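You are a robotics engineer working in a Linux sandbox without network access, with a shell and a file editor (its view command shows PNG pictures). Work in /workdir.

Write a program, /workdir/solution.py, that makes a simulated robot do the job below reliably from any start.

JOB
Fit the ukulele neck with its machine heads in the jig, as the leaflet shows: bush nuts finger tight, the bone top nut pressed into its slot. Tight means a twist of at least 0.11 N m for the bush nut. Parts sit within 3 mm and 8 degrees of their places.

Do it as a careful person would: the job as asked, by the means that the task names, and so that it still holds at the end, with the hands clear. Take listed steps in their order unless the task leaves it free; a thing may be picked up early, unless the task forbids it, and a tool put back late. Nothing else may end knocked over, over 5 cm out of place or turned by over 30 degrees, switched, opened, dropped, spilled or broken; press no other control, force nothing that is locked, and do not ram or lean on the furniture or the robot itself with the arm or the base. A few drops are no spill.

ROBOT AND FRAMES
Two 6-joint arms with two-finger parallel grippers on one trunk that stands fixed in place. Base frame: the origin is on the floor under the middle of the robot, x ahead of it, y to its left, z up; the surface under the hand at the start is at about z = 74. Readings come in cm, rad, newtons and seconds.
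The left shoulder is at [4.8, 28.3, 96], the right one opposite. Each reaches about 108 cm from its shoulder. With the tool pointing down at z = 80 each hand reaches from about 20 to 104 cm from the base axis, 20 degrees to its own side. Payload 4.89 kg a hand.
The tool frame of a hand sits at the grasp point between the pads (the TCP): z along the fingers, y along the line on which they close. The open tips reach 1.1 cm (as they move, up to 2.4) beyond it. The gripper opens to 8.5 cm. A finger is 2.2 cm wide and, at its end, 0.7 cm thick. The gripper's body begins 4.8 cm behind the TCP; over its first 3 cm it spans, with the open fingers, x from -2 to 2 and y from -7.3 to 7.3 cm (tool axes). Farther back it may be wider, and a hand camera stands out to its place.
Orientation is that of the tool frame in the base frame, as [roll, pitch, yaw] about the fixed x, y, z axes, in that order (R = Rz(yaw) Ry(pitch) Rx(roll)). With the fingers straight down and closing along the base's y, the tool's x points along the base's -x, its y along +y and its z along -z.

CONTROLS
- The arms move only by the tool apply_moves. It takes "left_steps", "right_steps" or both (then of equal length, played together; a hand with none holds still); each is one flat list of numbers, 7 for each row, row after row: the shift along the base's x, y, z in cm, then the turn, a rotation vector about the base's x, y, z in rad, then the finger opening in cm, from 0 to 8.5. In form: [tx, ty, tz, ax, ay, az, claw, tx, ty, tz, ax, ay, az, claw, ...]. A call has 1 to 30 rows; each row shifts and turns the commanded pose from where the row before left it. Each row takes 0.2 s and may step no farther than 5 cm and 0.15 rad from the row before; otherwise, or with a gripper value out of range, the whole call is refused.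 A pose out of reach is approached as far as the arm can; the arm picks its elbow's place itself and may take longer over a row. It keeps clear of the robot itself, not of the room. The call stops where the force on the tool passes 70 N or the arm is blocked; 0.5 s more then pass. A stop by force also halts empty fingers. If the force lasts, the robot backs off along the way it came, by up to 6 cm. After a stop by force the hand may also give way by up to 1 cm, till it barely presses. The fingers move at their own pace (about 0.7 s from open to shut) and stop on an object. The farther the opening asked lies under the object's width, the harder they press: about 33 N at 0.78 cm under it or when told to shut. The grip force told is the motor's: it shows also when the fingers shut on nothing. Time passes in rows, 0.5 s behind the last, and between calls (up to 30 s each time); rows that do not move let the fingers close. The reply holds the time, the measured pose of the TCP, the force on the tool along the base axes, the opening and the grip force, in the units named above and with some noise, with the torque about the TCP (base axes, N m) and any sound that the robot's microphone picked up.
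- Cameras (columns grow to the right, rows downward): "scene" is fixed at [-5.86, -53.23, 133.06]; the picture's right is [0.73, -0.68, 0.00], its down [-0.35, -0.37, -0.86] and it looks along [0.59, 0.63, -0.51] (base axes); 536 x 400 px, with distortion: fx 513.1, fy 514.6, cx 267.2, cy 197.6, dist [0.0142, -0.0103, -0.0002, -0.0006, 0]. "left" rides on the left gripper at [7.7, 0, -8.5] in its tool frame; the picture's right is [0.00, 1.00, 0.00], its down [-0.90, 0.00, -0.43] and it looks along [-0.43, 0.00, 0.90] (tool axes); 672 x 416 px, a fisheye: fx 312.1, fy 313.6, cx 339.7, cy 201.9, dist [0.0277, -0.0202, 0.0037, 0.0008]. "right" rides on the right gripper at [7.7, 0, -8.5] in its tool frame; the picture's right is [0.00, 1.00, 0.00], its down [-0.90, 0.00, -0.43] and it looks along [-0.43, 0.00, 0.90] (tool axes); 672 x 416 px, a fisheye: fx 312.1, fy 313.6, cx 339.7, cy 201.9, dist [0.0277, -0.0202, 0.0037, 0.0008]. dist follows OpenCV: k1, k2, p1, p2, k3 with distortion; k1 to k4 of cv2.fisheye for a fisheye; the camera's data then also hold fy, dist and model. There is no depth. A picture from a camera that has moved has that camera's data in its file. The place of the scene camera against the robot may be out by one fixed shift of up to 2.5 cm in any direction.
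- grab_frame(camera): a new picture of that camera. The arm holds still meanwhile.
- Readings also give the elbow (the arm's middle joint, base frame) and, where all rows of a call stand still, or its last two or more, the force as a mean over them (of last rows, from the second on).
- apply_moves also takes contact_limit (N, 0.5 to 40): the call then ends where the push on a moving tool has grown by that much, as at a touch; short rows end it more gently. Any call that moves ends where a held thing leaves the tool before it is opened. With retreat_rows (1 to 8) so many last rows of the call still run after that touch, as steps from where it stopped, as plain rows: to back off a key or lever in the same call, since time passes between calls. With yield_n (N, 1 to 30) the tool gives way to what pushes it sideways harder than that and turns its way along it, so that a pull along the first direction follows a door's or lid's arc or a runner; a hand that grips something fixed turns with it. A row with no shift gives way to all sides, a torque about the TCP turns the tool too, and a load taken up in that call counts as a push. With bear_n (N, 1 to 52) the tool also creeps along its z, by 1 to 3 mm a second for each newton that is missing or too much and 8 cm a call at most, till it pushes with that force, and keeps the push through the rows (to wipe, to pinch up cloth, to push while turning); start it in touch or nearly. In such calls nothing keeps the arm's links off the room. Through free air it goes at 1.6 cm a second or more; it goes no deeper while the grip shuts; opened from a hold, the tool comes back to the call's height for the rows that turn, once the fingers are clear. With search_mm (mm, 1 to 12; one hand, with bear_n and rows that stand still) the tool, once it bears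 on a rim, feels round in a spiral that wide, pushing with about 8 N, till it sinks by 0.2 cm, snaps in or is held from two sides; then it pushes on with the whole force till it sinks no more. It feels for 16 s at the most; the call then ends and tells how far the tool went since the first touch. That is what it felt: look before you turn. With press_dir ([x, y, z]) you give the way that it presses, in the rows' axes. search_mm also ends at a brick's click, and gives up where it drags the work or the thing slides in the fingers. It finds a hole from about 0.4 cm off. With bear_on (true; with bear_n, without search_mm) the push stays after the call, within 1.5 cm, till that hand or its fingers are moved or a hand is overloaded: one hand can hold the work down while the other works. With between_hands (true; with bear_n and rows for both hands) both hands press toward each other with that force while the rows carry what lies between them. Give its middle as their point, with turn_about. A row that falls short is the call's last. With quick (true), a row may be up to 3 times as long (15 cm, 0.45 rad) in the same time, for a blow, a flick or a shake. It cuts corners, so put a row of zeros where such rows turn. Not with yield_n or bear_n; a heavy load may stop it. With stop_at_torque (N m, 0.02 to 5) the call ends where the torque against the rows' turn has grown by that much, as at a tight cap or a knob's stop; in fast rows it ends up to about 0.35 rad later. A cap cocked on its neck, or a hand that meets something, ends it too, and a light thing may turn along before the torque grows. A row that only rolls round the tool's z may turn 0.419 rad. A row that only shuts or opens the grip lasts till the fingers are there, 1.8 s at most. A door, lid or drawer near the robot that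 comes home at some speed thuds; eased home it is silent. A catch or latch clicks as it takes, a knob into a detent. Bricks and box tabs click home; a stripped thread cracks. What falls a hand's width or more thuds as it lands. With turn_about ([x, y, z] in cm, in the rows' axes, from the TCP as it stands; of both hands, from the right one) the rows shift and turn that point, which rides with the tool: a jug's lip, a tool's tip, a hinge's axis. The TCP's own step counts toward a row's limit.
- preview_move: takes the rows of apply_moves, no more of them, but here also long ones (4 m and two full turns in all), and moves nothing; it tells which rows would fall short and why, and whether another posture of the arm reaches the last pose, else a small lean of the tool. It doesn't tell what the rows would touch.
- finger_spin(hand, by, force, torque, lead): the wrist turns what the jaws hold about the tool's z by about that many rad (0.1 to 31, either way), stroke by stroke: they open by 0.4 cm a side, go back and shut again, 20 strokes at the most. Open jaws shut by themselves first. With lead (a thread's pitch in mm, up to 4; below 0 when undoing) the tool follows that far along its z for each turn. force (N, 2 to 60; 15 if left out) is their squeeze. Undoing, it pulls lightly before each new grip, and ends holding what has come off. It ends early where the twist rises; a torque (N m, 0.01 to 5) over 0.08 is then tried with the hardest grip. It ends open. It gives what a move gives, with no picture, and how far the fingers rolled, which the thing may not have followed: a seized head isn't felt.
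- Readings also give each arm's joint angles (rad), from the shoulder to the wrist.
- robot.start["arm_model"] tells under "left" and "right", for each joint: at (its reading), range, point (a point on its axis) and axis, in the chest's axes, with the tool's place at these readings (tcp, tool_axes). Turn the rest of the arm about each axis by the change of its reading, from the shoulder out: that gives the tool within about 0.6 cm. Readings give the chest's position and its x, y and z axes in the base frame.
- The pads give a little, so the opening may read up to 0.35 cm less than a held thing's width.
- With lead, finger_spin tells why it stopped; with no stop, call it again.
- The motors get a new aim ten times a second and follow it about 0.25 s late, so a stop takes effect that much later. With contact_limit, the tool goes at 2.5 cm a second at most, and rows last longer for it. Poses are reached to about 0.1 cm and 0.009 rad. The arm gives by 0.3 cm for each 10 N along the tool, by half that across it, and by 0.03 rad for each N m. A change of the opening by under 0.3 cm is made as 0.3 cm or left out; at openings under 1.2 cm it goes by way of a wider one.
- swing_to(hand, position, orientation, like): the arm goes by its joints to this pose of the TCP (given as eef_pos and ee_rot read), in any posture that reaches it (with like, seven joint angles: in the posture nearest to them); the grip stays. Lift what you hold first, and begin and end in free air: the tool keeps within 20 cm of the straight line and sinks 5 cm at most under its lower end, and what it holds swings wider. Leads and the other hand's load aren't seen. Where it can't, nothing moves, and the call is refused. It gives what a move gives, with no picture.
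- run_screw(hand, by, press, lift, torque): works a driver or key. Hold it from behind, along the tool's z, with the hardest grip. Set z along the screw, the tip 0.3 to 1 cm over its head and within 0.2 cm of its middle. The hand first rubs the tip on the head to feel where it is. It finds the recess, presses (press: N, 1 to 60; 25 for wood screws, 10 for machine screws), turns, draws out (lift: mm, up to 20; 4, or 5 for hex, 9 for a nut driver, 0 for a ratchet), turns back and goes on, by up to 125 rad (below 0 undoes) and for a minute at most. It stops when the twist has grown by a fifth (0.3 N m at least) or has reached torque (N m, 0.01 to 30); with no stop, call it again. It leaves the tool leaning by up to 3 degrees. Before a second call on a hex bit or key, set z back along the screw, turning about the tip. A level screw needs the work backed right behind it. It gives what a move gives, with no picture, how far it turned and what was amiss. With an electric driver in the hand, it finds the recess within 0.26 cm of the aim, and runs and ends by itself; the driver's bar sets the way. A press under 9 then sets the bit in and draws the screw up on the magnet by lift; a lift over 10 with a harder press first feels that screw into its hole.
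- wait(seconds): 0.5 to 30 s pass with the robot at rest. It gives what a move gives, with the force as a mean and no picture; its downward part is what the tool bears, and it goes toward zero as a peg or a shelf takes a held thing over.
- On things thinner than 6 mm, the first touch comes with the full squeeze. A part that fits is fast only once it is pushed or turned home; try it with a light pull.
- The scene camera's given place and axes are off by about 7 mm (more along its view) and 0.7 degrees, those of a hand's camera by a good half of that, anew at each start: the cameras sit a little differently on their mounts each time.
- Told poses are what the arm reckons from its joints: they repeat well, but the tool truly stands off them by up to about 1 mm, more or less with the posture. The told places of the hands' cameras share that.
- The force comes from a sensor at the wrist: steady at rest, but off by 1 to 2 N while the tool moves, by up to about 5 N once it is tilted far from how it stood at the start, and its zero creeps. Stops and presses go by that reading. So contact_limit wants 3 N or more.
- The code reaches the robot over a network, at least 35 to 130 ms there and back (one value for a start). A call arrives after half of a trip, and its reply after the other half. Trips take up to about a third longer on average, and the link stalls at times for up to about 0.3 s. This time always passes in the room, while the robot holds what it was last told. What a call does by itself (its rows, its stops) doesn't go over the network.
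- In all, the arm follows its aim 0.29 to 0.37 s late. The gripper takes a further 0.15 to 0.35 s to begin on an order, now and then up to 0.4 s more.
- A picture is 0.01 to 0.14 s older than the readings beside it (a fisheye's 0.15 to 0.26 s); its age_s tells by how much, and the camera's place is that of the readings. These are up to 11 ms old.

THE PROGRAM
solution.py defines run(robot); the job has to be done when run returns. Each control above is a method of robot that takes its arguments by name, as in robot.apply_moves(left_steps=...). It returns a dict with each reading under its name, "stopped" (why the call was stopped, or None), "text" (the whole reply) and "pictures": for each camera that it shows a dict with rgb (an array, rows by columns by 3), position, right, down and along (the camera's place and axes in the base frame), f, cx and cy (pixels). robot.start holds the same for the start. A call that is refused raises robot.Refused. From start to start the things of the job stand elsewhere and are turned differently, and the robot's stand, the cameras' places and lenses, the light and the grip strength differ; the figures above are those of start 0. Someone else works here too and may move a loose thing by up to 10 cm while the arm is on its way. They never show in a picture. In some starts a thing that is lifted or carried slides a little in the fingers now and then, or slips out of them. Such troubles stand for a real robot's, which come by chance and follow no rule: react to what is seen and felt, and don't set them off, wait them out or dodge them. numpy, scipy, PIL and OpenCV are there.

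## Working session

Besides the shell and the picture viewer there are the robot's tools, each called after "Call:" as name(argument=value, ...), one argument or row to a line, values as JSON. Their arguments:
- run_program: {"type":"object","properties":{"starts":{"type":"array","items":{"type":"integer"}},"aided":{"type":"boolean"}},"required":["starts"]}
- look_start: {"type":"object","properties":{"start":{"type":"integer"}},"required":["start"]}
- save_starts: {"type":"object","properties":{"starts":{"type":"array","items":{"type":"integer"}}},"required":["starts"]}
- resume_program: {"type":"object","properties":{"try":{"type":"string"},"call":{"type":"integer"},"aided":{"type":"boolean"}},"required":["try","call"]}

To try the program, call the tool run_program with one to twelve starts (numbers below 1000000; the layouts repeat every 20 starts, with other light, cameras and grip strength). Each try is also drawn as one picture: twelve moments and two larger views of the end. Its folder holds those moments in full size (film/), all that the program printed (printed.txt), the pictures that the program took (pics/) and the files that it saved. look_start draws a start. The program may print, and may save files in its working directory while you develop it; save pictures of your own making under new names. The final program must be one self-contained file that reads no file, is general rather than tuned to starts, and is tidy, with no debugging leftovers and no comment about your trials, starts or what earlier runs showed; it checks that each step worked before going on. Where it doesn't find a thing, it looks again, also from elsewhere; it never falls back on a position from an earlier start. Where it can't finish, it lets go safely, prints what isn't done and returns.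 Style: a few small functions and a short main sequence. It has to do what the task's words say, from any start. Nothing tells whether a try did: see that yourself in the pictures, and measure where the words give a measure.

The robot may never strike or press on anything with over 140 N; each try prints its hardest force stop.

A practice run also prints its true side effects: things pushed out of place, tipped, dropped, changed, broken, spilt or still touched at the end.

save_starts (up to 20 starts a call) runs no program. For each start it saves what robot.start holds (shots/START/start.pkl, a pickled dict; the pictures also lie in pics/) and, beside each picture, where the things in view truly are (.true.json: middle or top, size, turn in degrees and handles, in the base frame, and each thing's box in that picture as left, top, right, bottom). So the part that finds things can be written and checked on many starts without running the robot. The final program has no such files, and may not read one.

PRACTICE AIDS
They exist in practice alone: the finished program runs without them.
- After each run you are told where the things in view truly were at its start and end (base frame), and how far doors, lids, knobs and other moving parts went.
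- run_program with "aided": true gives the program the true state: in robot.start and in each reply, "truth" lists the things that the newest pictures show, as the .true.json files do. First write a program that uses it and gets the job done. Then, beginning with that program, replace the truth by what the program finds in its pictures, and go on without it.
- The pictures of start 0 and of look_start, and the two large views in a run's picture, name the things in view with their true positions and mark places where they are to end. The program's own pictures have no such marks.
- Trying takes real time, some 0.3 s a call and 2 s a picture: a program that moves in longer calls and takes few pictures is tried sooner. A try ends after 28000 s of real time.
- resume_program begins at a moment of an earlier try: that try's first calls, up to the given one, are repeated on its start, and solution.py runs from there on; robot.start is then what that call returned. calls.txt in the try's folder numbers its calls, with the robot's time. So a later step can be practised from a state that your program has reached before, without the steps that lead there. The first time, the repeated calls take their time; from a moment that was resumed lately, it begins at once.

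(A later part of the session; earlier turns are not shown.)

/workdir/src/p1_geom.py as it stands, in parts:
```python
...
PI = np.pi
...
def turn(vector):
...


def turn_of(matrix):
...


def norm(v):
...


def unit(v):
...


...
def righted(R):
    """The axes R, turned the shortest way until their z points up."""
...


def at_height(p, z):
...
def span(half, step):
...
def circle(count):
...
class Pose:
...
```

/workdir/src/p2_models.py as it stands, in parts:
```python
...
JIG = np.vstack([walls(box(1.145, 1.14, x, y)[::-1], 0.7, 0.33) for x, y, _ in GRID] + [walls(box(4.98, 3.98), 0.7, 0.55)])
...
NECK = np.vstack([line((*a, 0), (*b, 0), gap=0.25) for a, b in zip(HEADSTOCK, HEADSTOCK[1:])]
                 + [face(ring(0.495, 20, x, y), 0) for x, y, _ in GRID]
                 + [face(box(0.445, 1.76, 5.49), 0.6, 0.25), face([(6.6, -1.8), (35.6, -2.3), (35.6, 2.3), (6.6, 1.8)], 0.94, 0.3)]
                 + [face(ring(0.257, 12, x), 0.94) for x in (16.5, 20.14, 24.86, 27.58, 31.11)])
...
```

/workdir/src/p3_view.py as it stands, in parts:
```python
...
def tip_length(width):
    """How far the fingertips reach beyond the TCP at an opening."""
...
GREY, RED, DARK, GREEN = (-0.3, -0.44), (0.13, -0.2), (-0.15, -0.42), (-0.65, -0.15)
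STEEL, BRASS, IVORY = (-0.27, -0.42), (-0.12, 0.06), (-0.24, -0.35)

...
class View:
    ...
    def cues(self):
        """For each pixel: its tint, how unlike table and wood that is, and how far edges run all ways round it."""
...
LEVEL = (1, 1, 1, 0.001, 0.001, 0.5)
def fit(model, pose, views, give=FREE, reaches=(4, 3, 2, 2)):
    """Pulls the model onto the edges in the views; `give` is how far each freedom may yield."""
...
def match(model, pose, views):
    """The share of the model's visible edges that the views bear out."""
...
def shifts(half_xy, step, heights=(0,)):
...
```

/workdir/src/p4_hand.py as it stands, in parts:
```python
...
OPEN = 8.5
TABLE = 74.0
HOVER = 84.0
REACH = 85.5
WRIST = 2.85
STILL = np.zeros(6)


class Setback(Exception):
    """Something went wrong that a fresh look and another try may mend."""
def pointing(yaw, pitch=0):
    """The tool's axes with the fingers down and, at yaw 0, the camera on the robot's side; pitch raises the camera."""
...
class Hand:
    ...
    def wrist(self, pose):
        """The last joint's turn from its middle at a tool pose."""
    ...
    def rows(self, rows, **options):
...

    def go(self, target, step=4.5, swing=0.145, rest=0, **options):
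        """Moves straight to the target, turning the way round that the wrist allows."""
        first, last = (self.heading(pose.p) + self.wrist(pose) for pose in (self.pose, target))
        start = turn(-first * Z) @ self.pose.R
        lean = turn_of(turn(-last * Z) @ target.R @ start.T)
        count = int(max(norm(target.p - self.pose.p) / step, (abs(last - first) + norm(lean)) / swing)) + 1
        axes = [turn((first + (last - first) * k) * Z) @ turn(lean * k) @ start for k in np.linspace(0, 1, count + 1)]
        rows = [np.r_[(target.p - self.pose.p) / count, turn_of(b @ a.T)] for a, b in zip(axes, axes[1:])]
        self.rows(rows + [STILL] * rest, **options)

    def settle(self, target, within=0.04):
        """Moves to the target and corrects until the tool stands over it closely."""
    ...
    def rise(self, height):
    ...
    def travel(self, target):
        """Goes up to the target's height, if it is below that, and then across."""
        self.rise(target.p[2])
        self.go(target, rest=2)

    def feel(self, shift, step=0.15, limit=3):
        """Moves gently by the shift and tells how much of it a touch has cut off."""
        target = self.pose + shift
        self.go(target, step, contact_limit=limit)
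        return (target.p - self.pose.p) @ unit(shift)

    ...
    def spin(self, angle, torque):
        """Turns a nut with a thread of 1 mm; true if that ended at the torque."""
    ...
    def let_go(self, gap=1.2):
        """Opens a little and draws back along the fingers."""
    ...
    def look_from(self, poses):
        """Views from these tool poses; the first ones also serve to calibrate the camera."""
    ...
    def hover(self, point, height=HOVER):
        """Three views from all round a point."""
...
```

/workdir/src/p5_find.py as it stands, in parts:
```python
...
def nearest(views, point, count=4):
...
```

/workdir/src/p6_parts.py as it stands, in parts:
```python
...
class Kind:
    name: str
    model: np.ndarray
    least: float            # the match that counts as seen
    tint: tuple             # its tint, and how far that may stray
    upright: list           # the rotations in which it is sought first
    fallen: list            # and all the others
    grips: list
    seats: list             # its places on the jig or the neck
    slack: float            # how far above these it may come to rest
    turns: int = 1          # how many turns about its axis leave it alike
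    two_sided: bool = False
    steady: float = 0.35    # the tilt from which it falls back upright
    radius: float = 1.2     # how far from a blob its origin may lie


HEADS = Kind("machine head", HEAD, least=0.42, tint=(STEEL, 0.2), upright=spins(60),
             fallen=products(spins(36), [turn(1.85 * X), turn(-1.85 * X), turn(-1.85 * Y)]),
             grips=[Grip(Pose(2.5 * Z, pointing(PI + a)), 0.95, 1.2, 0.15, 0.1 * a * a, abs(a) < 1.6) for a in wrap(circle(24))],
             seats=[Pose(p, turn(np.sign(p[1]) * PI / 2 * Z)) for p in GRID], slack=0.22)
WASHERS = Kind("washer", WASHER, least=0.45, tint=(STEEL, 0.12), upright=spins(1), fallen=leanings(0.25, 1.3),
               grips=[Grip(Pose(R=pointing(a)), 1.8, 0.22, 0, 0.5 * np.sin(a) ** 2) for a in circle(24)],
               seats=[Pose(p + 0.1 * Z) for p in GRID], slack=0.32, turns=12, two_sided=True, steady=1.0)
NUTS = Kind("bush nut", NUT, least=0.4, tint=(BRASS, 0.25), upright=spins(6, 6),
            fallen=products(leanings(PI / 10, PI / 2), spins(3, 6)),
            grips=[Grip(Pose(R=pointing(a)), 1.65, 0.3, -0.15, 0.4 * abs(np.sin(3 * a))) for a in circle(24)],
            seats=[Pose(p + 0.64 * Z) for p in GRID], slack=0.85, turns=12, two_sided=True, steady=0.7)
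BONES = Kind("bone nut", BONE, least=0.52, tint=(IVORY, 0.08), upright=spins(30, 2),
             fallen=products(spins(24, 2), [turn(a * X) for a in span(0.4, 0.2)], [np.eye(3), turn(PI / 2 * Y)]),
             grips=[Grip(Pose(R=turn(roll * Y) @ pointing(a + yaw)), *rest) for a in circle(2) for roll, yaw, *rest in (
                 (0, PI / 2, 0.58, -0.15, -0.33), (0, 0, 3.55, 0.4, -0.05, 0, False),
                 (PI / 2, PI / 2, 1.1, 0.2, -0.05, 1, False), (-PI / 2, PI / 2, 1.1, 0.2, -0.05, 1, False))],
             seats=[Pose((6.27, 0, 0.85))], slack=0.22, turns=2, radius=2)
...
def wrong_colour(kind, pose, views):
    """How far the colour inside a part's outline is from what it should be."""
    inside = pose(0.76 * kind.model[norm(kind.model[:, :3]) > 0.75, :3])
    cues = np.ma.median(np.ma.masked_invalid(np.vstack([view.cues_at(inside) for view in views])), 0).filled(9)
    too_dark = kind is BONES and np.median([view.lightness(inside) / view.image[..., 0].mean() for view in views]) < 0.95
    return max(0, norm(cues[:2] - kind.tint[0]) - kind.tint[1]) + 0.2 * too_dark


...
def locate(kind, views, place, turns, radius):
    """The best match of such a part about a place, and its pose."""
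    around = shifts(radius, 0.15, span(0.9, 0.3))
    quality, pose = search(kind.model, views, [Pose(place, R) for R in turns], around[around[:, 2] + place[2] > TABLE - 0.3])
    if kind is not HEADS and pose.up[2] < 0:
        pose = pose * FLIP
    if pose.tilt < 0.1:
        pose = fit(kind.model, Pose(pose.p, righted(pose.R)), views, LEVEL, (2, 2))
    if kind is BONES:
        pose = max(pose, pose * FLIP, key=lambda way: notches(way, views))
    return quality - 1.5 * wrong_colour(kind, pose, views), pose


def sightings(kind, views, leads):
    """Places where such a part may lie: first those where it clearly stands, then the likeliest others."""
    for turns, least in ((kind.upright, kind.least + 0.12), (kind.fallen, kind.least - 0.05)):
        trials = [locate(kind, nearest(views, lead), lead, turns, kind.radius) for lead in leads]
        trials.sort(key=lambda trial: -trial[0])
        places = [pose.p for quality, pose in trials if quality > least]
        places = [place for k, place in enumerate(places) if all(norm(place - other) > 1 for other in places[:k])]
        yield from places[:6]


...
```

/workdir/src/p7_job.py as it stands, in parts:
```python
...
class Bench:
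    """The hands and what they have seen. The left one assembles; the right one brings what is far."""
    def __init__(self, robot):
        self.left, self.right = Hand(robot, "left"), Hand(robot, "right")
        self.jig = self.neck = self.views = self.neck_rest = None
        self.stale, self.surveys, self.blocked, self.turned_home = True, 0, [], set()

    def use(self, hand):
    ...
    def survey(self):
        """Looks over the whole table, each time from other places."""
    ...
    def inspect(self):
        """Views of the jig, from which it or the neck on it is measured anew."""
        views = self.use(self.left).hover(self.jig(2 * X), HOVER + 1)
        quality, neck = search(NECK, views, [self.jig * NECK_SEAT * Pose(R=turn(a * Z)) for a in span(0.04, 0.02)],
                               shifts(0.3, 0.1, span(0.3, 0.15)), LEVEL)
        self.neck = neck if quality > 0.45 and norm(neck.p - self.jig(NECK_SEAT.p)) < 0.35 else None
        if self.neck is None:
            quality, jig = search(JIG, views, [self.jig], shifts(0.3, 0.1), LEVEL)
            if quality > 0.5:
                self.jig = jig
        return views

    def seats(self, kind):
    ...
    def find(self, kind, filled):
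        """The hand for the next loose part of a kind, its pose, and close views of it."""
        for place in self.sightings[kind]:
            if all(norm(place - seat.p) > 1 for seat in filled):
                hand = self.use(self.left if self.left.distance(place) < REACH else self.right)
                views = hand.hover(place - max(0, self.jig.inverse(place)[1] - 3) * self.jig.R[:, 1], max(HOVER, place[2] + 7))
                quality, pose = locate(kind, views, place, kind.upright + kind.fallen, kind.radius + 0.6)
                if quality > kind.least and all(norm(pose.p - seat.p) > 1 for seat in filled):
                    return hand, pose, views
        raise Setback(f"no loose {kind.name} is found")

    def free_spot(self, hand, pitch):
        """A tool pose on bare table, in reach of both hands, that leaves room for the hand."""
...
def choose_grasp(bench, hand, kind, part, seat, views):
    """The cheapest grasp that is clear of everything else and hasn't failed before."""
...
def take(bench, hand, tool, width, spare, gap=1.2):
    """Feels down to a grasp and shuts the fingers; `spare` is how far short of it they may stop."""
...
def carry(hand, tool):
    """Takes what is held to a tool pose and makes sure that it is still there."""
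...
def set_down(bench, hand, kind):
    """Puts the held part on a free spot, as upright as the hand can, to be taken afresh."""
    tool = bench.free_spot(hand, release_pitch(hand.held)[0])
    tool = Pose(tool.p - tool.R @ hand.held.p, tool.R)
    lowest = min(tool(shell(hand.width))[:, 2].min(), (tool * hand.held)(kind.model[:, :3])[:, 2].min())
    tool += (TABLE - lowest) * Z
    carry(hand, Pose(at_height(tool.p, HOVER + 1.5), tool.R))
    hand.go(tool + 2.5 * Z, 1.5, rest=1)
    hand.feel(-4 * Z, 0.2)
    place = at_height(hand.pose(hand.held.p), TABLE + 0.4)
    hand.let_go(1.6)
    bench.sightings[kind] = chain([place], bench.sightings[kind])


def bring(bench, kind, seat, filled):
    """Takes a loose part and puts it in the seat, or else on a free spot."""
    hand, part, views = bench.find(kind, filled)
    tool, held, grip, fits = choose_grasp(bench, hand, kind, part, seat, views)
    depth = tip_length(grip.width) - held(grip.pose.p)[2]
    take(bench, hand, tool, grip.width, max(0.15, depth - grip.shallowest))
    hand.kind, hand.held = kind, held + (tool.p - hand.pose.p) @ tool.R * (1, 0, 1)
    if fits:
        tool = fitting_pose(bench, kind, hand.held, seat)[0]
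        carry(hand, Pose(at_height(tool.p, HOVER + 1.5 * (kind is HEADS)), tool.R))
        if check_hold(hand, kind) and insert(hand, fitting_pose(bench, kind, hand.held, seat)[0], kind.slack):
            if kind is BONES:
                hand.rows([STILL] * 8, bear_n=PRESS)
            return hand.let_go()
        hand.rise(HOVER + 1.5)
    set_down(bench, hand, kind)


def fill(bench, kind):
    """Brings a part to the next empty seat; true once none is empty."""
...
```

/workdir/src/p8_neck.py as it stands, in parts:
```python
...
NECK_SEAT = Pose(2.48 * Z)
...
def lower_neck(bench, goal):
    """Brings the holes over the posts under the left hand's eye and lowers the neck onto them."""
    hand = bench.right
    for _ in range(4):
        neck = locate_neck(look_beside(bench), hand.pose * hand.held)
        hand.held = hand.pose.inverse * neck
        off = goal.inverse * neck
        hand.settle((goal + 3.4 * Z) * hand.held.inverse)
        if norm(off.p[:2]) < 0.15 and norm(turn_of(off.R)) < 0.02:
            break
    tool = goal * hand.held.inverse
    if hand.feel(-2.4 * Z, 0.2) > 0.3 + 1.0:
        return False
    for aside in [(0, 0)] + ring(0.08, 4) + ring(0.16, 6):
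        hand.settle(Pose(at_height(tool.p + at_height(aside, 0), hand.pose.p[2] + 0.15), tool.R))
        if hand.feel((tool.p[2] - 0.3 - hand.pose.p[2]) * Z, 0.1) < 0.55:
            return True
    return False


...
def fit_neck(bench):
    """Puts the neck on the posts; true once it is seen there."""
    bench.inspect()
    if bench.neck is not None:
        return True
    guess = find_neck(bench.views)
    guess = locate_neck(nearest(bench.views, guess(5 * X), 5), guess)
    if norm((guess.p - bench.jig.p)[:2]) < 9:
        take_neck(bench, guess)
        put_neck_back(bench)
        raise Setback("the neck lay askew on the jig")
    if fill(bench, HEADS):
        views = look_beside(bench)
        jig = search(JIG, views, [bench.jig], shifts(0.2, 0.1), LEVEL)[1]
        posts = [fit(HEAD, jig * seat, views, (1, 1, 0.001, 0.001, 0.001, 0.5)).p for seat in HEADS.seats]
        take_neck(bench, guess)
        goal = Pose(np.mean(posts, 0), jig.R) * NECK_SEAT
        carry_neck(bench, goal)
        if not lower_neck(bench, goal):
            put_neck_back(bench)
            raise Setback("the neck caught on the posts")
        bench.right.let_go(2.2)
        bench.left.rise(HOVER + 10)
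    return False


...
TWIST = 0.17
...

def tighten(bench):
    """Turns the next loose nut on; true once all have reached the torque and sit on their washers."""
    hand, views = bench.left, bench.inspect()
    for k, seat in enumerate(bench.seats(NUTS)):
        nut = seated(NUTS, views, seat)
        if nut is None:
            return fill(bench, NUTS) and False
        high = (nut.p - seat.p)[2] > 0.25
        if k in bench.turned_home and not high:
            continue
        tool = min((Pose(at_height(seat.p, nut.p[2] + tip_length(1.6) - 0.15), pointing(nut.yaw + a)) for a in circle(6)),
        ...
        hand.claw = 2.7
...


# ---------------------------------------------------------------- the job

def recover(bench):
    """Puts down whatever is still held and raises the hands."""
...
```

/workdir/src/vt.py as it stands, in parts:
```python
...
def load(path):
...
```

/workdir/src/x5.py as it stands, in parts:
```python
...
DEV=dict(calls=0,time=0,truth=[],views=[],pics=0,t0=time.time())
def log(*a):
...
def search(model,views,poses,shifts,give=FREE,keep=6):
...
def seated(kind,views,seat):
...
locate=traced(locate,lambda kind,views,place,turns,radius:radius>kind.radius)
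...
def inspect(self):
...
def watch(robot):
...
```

View /workdir/v/a.png

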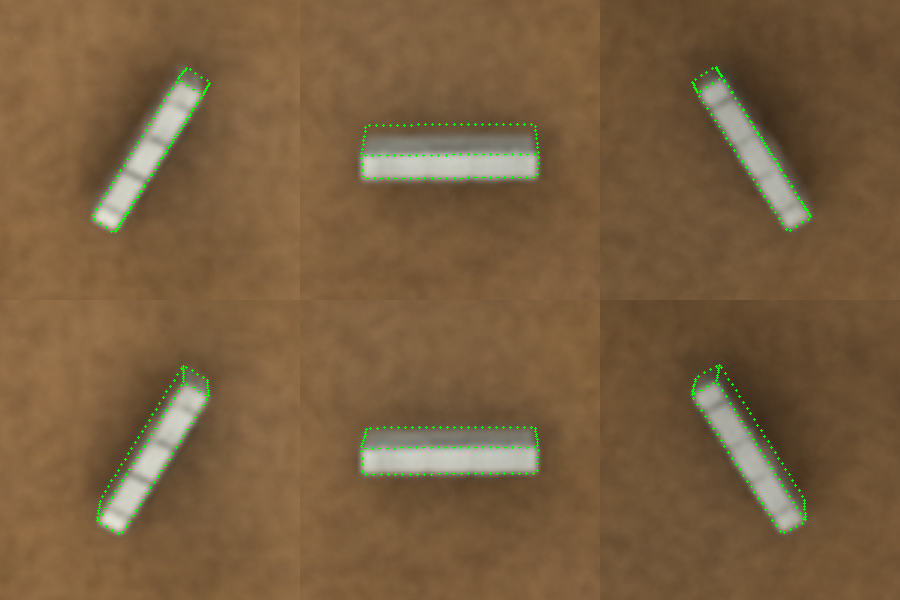

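```bash
cd /workdir/src; cp -r /workdir/src /workdir/src_bak1; python3 - <<'E'
def sub(f,a,b):
    s=open(f).read(); assert s.count(a)==1,(f,a,s.count(a)); open(f,'w').write(s.replace(a,b))
# quick rolls
sub('p4_hand.py','''        start = turn(-first * Z) @ self.pose.R
        lean = turn_of(turn(-last * Z) @ target.R @ start.T)
''','''        start = turn(-first * Z) @ self.pose.R
        lean = turn_of(turn(-last * Z) @ target.R @ start.T)
        rolls = int((self.wrist(target) - self.wrist(self.pose)) / ROLL) * (roll and self.pose.tilt > PI - 0.02)
        first += rolls * ROLL
''')
sub('p4_hand.py','''        self.rows(rows + [STILL] * rest, **options)''','''        self.rows([np.r_[0, 0, 0, np.sign(rolls) * ROLL * Z]] * abs(rolls) + rows + [STILL] * rest, **options)''')
sub('p4_hand.py','rest=0, **options):','rest=0, roll=False, **options):')
sub('p4_hand.py','self.go(target, rest=2)\n','self.go(target, rest=2, roll=True)\n')
sub('p4_hand.py','WRIST = 2.85\n','WRIST = 2.85\nROLL = 0.41\n')
# a stop at once is tried again
sub('p4_hand.py','''        self.go(target, step, contact_limit=limit)
        return (target.p - self.pose.p) @ unit(shift)''','''        for _ in range(2):
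            self.go(target, step, contact_limit=limit)
            short = (target.p - self.pose.p) @ unit(shift)
            if short < norm(shift) - 0.1:
                break
        return short''')
# level fit
sub('p6_parts.py','''    if pose.tilt < 0.1:
        pose = fit(kind.model, Pose(pose.p, righted(pose.R)), views, LEVEL, (2, 2))
''','''    if pose.tilt < 0.3:
        level = fit(kind.model, Pose(pose.p, righted(pose.R)), views, LEVEL)
        if pose.tilt < 0.1 or match(kind.model, level, views) > quality - 0.1:
            pose = level
''')
# colours
sub('p3_view.py','STEEL, BRASS, IVORY = (-0.27, -0.42), (-0.12, 0.06), (-0.24, -0.35)','STEEL, BRASS, IVORY = [(-0.27, -0.42)], np.linspace((-0.23, -0.08), (0, 0.3), 8), [(-0.24, -0.35)]')
sub('p6_parts.py','norm(cues[:2] - kind.tint[0]) - kind.tint[1]','norm(cues[:2] - kind.tint[0]).min() - kind.tint[1]')
sub('p6_parts.py','tint=(BRASS, 0.25)','tint=(BRASS, 0.07)')
sub('p6_parts.py','# its tint, and how far that may stray','# its tints, and how far it may stray from them')
sub('p6_parts.py','''    """Places where such a part may lie: first those where it clearly stands, then the likeliest others."""
    for turns, least in ((kind.upright, kind.least + 0.12), (kind.fallen, kind.least - 0.05)):
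        trials = [locate(kind, nearest(views, lead), lead, turns, kind.radius) for lead in leads]
        trials.sort(key=lambda trial: -trial[0])
        places = [pose.p for quality, pose in trials if quality > least]
        places = [place for k, place in enumerate(places) if all(norm(place - other) > 1 for other in places[:k])]
        yield from places[:6]
''','''    """Places where such a part may lie, and whether it shows clearly: first upright ones, then the likeliest others."""
    clear, trials, told = kind.least + 0.12, [], []
    for turns, least in ((kind.upright, clear), (kind.fallen, kind.least - 0.05)):
        trials += [locate(kind, nearest(views, lead), lead, turns, kind.radius) for lead in leads]
        for quality, pose in sorted(trials, key=lambda trial: -trial[0]):
            if quality > least and len(told) < 12 and all(norm(pose.p - other) > 1 for other in told):
                told.append(pose.p)
                yield pose.p, quality > clear
''')
sub('p7_job.py','''        self.jig = self.neck = self.views = self.neck_rest = None
        self.stale, self.surveys, self.blocked, self.turned_home = True, 0, [], set()
''','''        self.jig = self.neck = self.views = self.sightings = self.inspection = self.inspected = self.neck_rest = None
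        self.stale, self.surveys, self.blocked, self.refuted, self.turned_home = True, 0, [], [], set()
''')
sub('p7_job.py','''        views = self.use(self.left).hover(self.jig(2 * X), HOVER + 1)
        quality, neck = search(NECK, views, [self.jig * NECK_SEAT * Pose(R=turn(a * Z)) for a in span(0.04, 0.02)],
                               shifts(0.3, 0.1, span(0.3, 0.15)), LEVEL)
        self.neck = neck if quality > 0.45 and norm(neck.p - self.jig(NECK_SEAT.p)) < 0.35 else None
        if self.neck is None:
            quality, jig = search(JIG, views, [self.jig], shifts(0.3, 0.1), LEVEL)
            if quality > 0.5:
                self.jig = jig
        return views
''','''        if self.inspected is not self.left.reply:
            views = self.use(self.left).hover(self.jig(2 * X), HOVER + 1)
            if self.inspection is None:
                self.jig = search(JIG, views, [self.jig], shifts(0.3, 0.1), LEVEL)[1]
            seat = self.jig * NECK_SEAT
            quality, neck = search(NECK, views, [seat * Pose(R=turn(a * Z)) for a in span(0.04, 0.02)],
                                   shifts(0.3, 0.1, np.arange(-0.3, 2.5, 0.15)), LEVEL)
            self.neck = neck if quality > 0.33 and norm(neck.p - seat.p) < 0.35 else None
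            self.inspection, self.inspected = views, self.left.reply
        return self.inspection
''')
sub('p7_job.py','''        for place in self.sightings[kind]:
            if all(norm(place - seat.p) > 1 for seat in filled):
''','''        taken = [seat.p for seat in filled]
        for place, clear in self.sightings[kind]:
            if all(norm(place - other) > 1 for other in taken + self.refuted):
''')
sub('p7_job.py','''                if quality > kind.least and all(norm(pose.p - seat.p) > 1 for seat in filled):
                    return hand, pose, views
        raise Setback(f"no loose {kind.name} is found")
''','''                if quality > kind.least and all(norm(pose.p - other) > 1 for other in taken):
                    self.refuted = []
                    return hand, pose, views
                self.refuted.append(place)
                if clear:
                    raise Setback(f"a {kind.name} isn't where it was last seen")
        self.refuted = []
        raise Setback(f"no loose {kind.name} is found")

    def expect(self, kind, place):
        """Notes where a part was let go, to be looked for there first."""
        self.sightings[kind] = chain([(place, True)], self.sightings[kind])
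''')
sub('p7_job.py','''    place = at_height(hand.pose(hand.held.p), TABLE + 0.4)
    hand.let_go(1.6)
    bench.sightings[kind] = chain([place], bench.sightings[kind])
''','''    bench.expect(kind, at_height(hand.pose(hand.held.p), TABLE + 0.4))
    hand.let_go(1.6)
''')
sub('p7_job.py','''            return hand.let_go()
''','''            bench.expect(kind, seat.p + 0.5 * Z)
            return hand.let_go()
''')
sub('p8_neck.py','''        bench.left.rise(HOVER + 10)
''','''        bench.left.rise(HOVER + 10)
        bench.stale = True
''')
sub('p8_neck.py','> 0.3 + 1.0:','> 1.3:')
s=open('p8_neck.py').read()
a=s.index('def tighten(bench):');b=s.index('# ---------------------------------------------------------------- the job')
s=s[:a]+'''def spin_nut(hand, seat, yaw, angle):
    """Turns the nut on a seat, which stands at a yaw, up to three times by the angle; true if it came home."""
    def grasp():
        tools = [Pose(seat.p + (tip_length(1.6) - 0.08) * Z, pointing(yaw + a)) for a in circle(6)]
        return min(tools, key=lambda tool: abs(hand.wrist(tool)))
    hand.claw = 2.7
    hand.travel(Pose(at_height(seat.p, HOVER), grasp().R))
    hand.settle(grasp() + 2.6 * Z, 0.07)
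    if hand.feel(-2.6 * Z, 0.3) > 0.4:
        raise Setback("the fingers met something beside a nut")
    for _ in range(3 if angle > 0 else 1):
        hand.settle(grasp())
        home, yaw = hand.spin(angle, TWIST if angle > 0 else 1), hand.pose.yaw
        if home:
            break
    hand.let_go(0.3)
    return home


def tighten(bench):
    """Turns the next loose nut on; true once all have reached the torque and sit on their washers."""
    if not fill(bench, NUTS):
        return False
    for k, seat in enumerate(bench.seats(NUTS)):
        nut = seated(NUTS, bench.inspect(), seat)
        if k not in bench.turned_home:
            if spin_nut(bench.left, seat, nut.yaw, 18):
                bench.turned_home.add(k)
            return False
        if (nut.p - seat.p)[2] > 0.25:
            bench.turned_home.remove(k)
            spin_nut(bench.left, seat, nut.yaw, -5)
            return False
    return True


'''+s[b:]
open('p8_neck.py','w').write(s)
E
cat > x6.py <<'E'

# ---- dev: drop parts on purpose and look at how they lie
def run(robot):
    watch(robot)
    bench=Bench(robot);bench.survey();hand=bench.use(bench.left);rng=np.random.default_rng(int(robot.start['left_eef_pos'][0]*100))
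    names={HEADS:'machine',NUTS:'bush',WASHERS:'washer',BONES:'bone'}
    for kind,n in((HEADS,4),(NUTS,2),(WASHERS,1),(BONES,1)):
        for k in range(n):
            try:
                h,part,views=bench.find(kind,[]);hand=h
                tool,held,grip,fits=choose_grasp(bench,hand,kind,part,bench.jig*kind.seats[0],views)
                take(bench,hand,tool,grip.width,0.5);hand.held=held
                spot=bench.free_spot(hand,0)
                carry(hand,Pose(at_height(spot.p,HOVER+1.5),pointing(spot.yaw+rng.uniform(-1.5,1.5),rng.uniform(0.2,.8))))
                hand.grip(OPEN);hand.held=None;hand.rows([STILL]*5)
                hand.look_from([Pose(at_height(spot.p,94),pointing(0,.2))])
                t=min((t for t in DEV['truth'] if names[kind] in t['name'] and (kind is WASHERS or 'washer' not in t['name'])),key=lambda t:norm(np.array(t['centre'])-spot.p))
                views=hand.hover(np.array(t['centre']))
                log('DROPPED',kind,spot,t['name'],t['centre'],t['yaw'],t['tilt'],views)
                locate(kind,views,np.array(t['centre']),kind.upright+kind.fallen,kind.radius+.6)
                bench.views=views+bench.views
            except Setback as e:
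                log('SETBACK',e);recover(bench)
    log('END',f"real {time.time()-DEV['t0']:.0f}")
E
cd ..; ./build.sh x5.py x6.py; python3 -c "
import pickle,json,glob
f=sorted(glob.glob('shots/0/*.true.json')+glob.glob('shots/0/pics/*.true.json'))[0];print(f);d=json.load(open(f));print([t['name'] for t in (d if isinstance(d,list) else d['things'])])"
```

```text
shots/0/pics/000_left.true.json
['ukulele neck', 'machine head', 'bush washer', 'machine head', 'bush washer', 'machine head', 'bush washer', 'machine head', 'bush washer', 'bush nut', 'bush nut', 'bush nut', 'bush nut', 'bone top nut', 'address label', 'label feeder']
```

Call:
run_program(
  starts=[41,42,43,44],
  aided=true,
)

```text
start 41: the program ran to its end; ended at 462 s after 227 calls; force stops 0; side effects: none; picture: runs/028_start41/film.png
truly, at the start (base frame, cm): ukulele neck middle [54.3, -13.5, 76.7], turned -7.0 degrees; machine head middle [47.8, 8.9, 76.3], turned 26.0 degrees; bush washer middle [53.3, -7.5, 75.7], turned -90.0 degrees; machine head middle [39.4, 17.8, 76.3], turned 38.0 degrees; bush washer middle [53.3, -11.7, 75.8], turned -90.0 degrees; machine head middle [62.7, 23.8, 76.3], turned -55.0 degrees; bush washer middle [53.2, -16.2, 75.7], turned -93.0 degrees; machine head middle [49.0, 18.5, 76.3], turned 30.0 degrees; bush washer middle [53.3, -20.1, 75.7], turned -90.0 degrees; bush nut middle [46.9, -0.3, 74.4], turned 164.0 degrees; bush nut middle [52.9, -30.9, 74.4], turned -162.0 degrees; bush nut middle [53.6, -1.3, 74.4], turned -118.0 degrees; bush nut middle [54.2, -24.2, 75.2], turned 1.0 degrees; bone top nut middle [41.2, -27.8, 74.5], turned 59.0 degrees; address label middle [58.8, 34.0, 81.5], turned -90.0 degrees;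 label feeder middle [63.1, 34.0, 77.7], turned -90.0 degrees
truly, at the end (base frame, cm): ukulele neck middle [54.2, -13.6, 76.6], turned -6.0 degrees; machine head middle [46.8, 18.9, 76.3], turned 49.0 degrees; bush washer middle [53.3, -7.5, 75.7], turned -90.0 degrees; machine head middle [48.4, 29.9, 75.3], turned 112.0 degrees; machine head middle [56.8, 22.6, 76.3], turned -78.0 degrees; bush washer middle [53.2, -16.2, 75.7], turned -93.0 degrees; machine head middle [42.6, 27.0, 75.1], turned 45.0 degrees; bush washer middle [53.2, 12.0, 74.1], turned 54.0 degrees; bush nut middle [46.9, -0.3, 74.4], turned 164.0 degrees; bush nut middle [53.4, -30.4, 74.4], turned -116.0 degrees; bush nut middle [53.6, -1.3, 74.4], turned -118.0 degrees; bush nut middle [50.4, 9.7, 74.4], turned 171.0 degrees; bone top nut middle [55.6, 19.1, 74.3], turned 138.0 degrees; address label middle [58.8, 34.0, 81.5], turned -90.0 degrees; label feeder middle [63.1, 34.0, 77.7], turned -90.0 degrees; new board middle [52.5, -50.0, 75.2], turned -90.0 degrees
truly, parts that move: blue mailer right outer wall turns from 90 (shut) to 0 (open) degrees: -0 at the start, -0 to -0 on the way, -0 at the end; blue mailer right wall top turns from 90 (shut) to 0 (open) degrees: -0 at the start, -0 to -0 on the way, -0 at the end; blue mailer right inner wall turns from 90 (shut) to 0 (open) degrees: -0 at the start, -0 to -0 on the way, -0 at the end

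start 42: the program ran to its end; ended at 390 s after 198 calls; force stops 0; side effects: none; picture: runs/028_start42/film.png
truly, at the start (base frame, cm): ukulele neck middle [39.1, -2.4, 76.7], turned -86.0 degrees; machine head middle [50.0, 27.2, 76.3], turned 11.0 degrees; bush washer middle [53.3, -2.5, 75.7], turned -90.0 degrees; machine head middle [56.2, 25.4, 76.3], turned 176.0 degrees; bush washer middle [53.3, -6.7, 75.7], turned -90.0 degrees; machine head middle [49.4, 11.5, 76.3], turned 96.0 degrees; bush washer middle [53.3, -10.9, 75.7], turned -90.0 degrees; machine head middle [53.6, 5.9, 76.3], turned -102.0 degrees; bush washer middle [53.3, -15.1, 75.7], turned -90.0 degrees; bush nut middle [52.9, 34.9, 74.4], turned 61.0 degrees; bush nut middle [53.7, -20.4, 75.2], turned -16.0 degrees; bush nut middle [57.1, -6.3, 74.4], turned -19.0 degrees; bush nut middle [49.4, -23.8, 74.8], turned -179.0 degrees; bone top nut middle [43.9, -25.5, 74.5], turned -86.0 degrees; address label middle [58.8, 39.0, 81.5], turned -90.0 degrees; fittings board middle [51.5, -11.5, 74.8], turned -90.0 degrees
truly, at the end (base frame, cm): ukulele neck middle [39.1, -2.4, 76.7], turned -86.0 degrees; machine head middle [54.2, 13.2, 76.3], turned -70.0 degrees; bush washer middle [53.3, -2.9, 74.9], turned -88.0 degrees; machine head middle [45.8, 24.6, 76.3], turned 53.0 degrees; bush washer middle [53.5, -7.0, 74.9], turned -88.0 degrees; machine head middle [47.2, 17.2, 76.3], turned 151.0 degrees; bush washer middle [53.8, -11.4, 74.9], turned 92.0 degrees; machine head middle [44.9, 21.9, 76.3], turned -126.0 degrees; bush washer middle [53.5, -15.5, 74.9], turned -88.0 degrees; bush nut middle [52.9, 34.9, 74.4], turned 61.0 degrees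; bush nut middle [44.2, 7.9, 74.4], turned 162.0 degrees; bush nut middle [57.1, -6.3, 74.4], turned -19.0 degrees; bush nut middle [49.4, -24.1, 74.8], turned -180.0 degrees; bone top nut middle [48.1, 32.5, 74.3], turned 14.0 degrees; address label middle [58.8, 39.0, 81.5], turned -90.0 degrees; label feeder middle [63.1, 39.0, 77.7], turned -90.0 degrees
truly, parts that move: blue mailer right inner wall turns from 90 (shut) to 0 (open) degrees: -0 at the start, -0 to -0 on the way, -0 at the end; blue mailer right wall top turns from 90 (shut) to 0 (open) degrees: -0 at the start, -0 to -0 on the way, -0 at the end

start 43: the program ran to its end; ended at 452 s after 220 calls; force stops 0; side effects: none; picture: runs/028_start43/film.png
truly, at the start (base frame, cm): ukulele neck middle [45.9, 1.3, 76.7], turned -90.0 degrees; machine head middle [52.1, 26.8, 76.3], turned -169.0 degrees; bush washer middle [58.3, -2.5, 75.7], turned -90.0 degrees; machine head middle [62.1, 22.5, 76.3], turned -161.0 degrees; bush washer middle [58.3, -6.7, 75.7], turned -90.0 degrees; machine head middle [53.5, 6.2, 76.3], turned -163.0 degrees; bush washer middle [58.3, -10.9, 75.7], turned -90.0 degrees; machine head middle [60.4, 8.8, 76.3], turned 138.0 degrees; bush washer middle [58.3, -15.1, 75.7], turned -90.0 degrees; bush nut middle [52.0, -10.7, 74.8], turned -85.0 degrees; bush nut middle [62.4, -23.5, 74.4], turned -167.0 degrees; bush nut middle [61.7, 2.4, 74.4], turned -44.0 degrees; bush nut middle [50.1, -24.3, 74.4], turned 161.0 degrees; bone top nut middle [40.0, 3.1, 74.5], turned 12.0 degrees; new board middle [57.5, -45.0, 75.2], turned -90.0 degrees; back plate middle [67.0, -43.0, 74.8], turned -90.0 degrees
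truly, at the end (base frame, cm): ukulele neck middle [45.9, 1.3, 76.7], turned -90.0 degrees; machine head middle [58.1, 13.5, 75.1], turned -69.0 degrees; bush washer middle [58.3, -2.5, 75.7], turned -90.0 degrees; machine head middle [54.1, 28.1, 76.2], turned 179.0 degrees; bush washer middle [58.3, -6.7, 75.7], turned -90.0 degrees; machine head middle [52.7, 38.3, 76.5], turned -180.0 degrees; bush washer middle [53.4, 29.5, 74.9], turned 128.0 degrees; machine head middle [47.4, 27.0, 75.1], turned 151.0 degrees; bush washer middle [58.3, -15.1, 75.7], turned -90.0 degrees; bush nut middle [52.0, -10.7, 74.8], turned -85.0 degrees; bush nut middle [58.2, 12.7, 74.4], turned -33.0 degrees; bush nut middle [54.3, 19.3, 74.8], turned 2.0 degrees; bush nut middle [50.1, -24.3, 74.4], turned 161.0 degrees; bone top nut middle [41.6, 27.5, 74.3], turned -115.0 degrees; address label middle [63.8, 39.0, 81.5], turned -90.0 degrees; blue mailer right inner wall middle [53.2, 48.9, 74.1], turned to -0.0 degrees (shut 90.0, open 0.0)
truly, parts that move: blue mailer right front ear turns from 90 (shut) to 0 (open) degrees: -0 at the start, -0 to -0 on the way, -0 at the end; blue mailer right inner wall turns from 90 (shut) to 0 (open) degrees: -0 at the start, -0 to -0 on the way, -0 at the end

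start 44: the program ran to its end; ended at 451 s after 224 calls; force stops 0; side effects: uke head0 on the floor; picture: runs/028_start44/film.png
truly, at the start (base frame, cm): ukulele neck middle [51.0, 4.8, 76.7], turned -90.0 degrees; machine head middle [64.6, 28.7, 76.3], turned -73.0 degrees; bush washer middle [61.6, 4.5, 75.7], turned -88.0 degrees; machine head middle [59.6, 22.6, 76.3], turned 63.0 degrees; bush washer middle [61.8, 0.3, 75.7], turned -88.0 degrees; machine head middle [48.3, 30.4, 76.3], turned 51.0 degrees; bush washer middle [61.9, -3.9, 75.7], turned -88.0 degrees; machine head middle [55.6, 33.8, 76.3], turned -45.0 degrees; bush washer middle [62.1, -8.1, 75.7], turned -88.0 degrees; bush nut middle [44.5, 2.8, 74.4], turned -85.0 degrees; bush nut middle [62.3, 10.1, 74.4], turned -7.0 degrees; bush nut middle [60.4, 17.6, 74.4], turned 71.0 degrees; bush nut middle [59.6, -19.7, 74.4], turned -177.0 degrees; bone top nut middle [67.0, -22.0, 74.6], turned 151.0 degrees; address label middle [68.8, 44.0, 81.5], turned -90.0 degrees; label feeder middle [73.1, 44.0, 77.7], turned -90.0 degrees
truly, at the end (base frame, cm): ukulele neck middle [51.0, 4.8, 76.7], turned -90.0 degrees; bush washer middle [64.7, 21.5, 74.1], turned 53.0 degrees; machine head middle [47.9, 40.1, 76.3], turned 168.0 degrees; bush washer middle [61.8, 0.3, 75.7], turned -88.0 degrees; machine head middle [57.0, 39.4, 76.3], turned 50.0 degrees; bush washer middle [61.9, -3.9, 75.7], turned -88.0 degrees; machine head middle [64.5, 33.0, 76.3], turned -60.0 degrees; bush washer middle [62.1, -8.1, 75.7], turned -88.0 degrees; bush nut middle [47.2, 30.3, 74.8], turned 41.0 degrees; bush nut middle [62.3, 10.1, 74.4], turned -7.0 degrees;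 bush nut middle [60.4, 17.6, 74.4], turned 71.0 degrees; bush nut middle [52.9, 35.3, 74.8], turned -73.0 degrees; bone top nut middle [55.6, 24.7, 74.3], turned -171.0 degrees; address label middle [68.8, 44.0, 81.5], turned -90.0 degrees; neck stand middle [51.0, 3.2, 74.8], turned -90.0 degrees; blue mailer right front ear middle [50.3, 61.3, 74.1], turned to -0.0 degrees (shut 90.0, open 0.0)
truly, parts that move: blue mailer right front ear turns from 90 (shut) to 0 (open) degrees: -0 at the start, -0 to -0 on the way, -0 at the end; blue mailer right inner wall turns from 90 (shut) to 0 (open) degrees: -0 at the start, -0 to -0 on the way, -0 at the end
```

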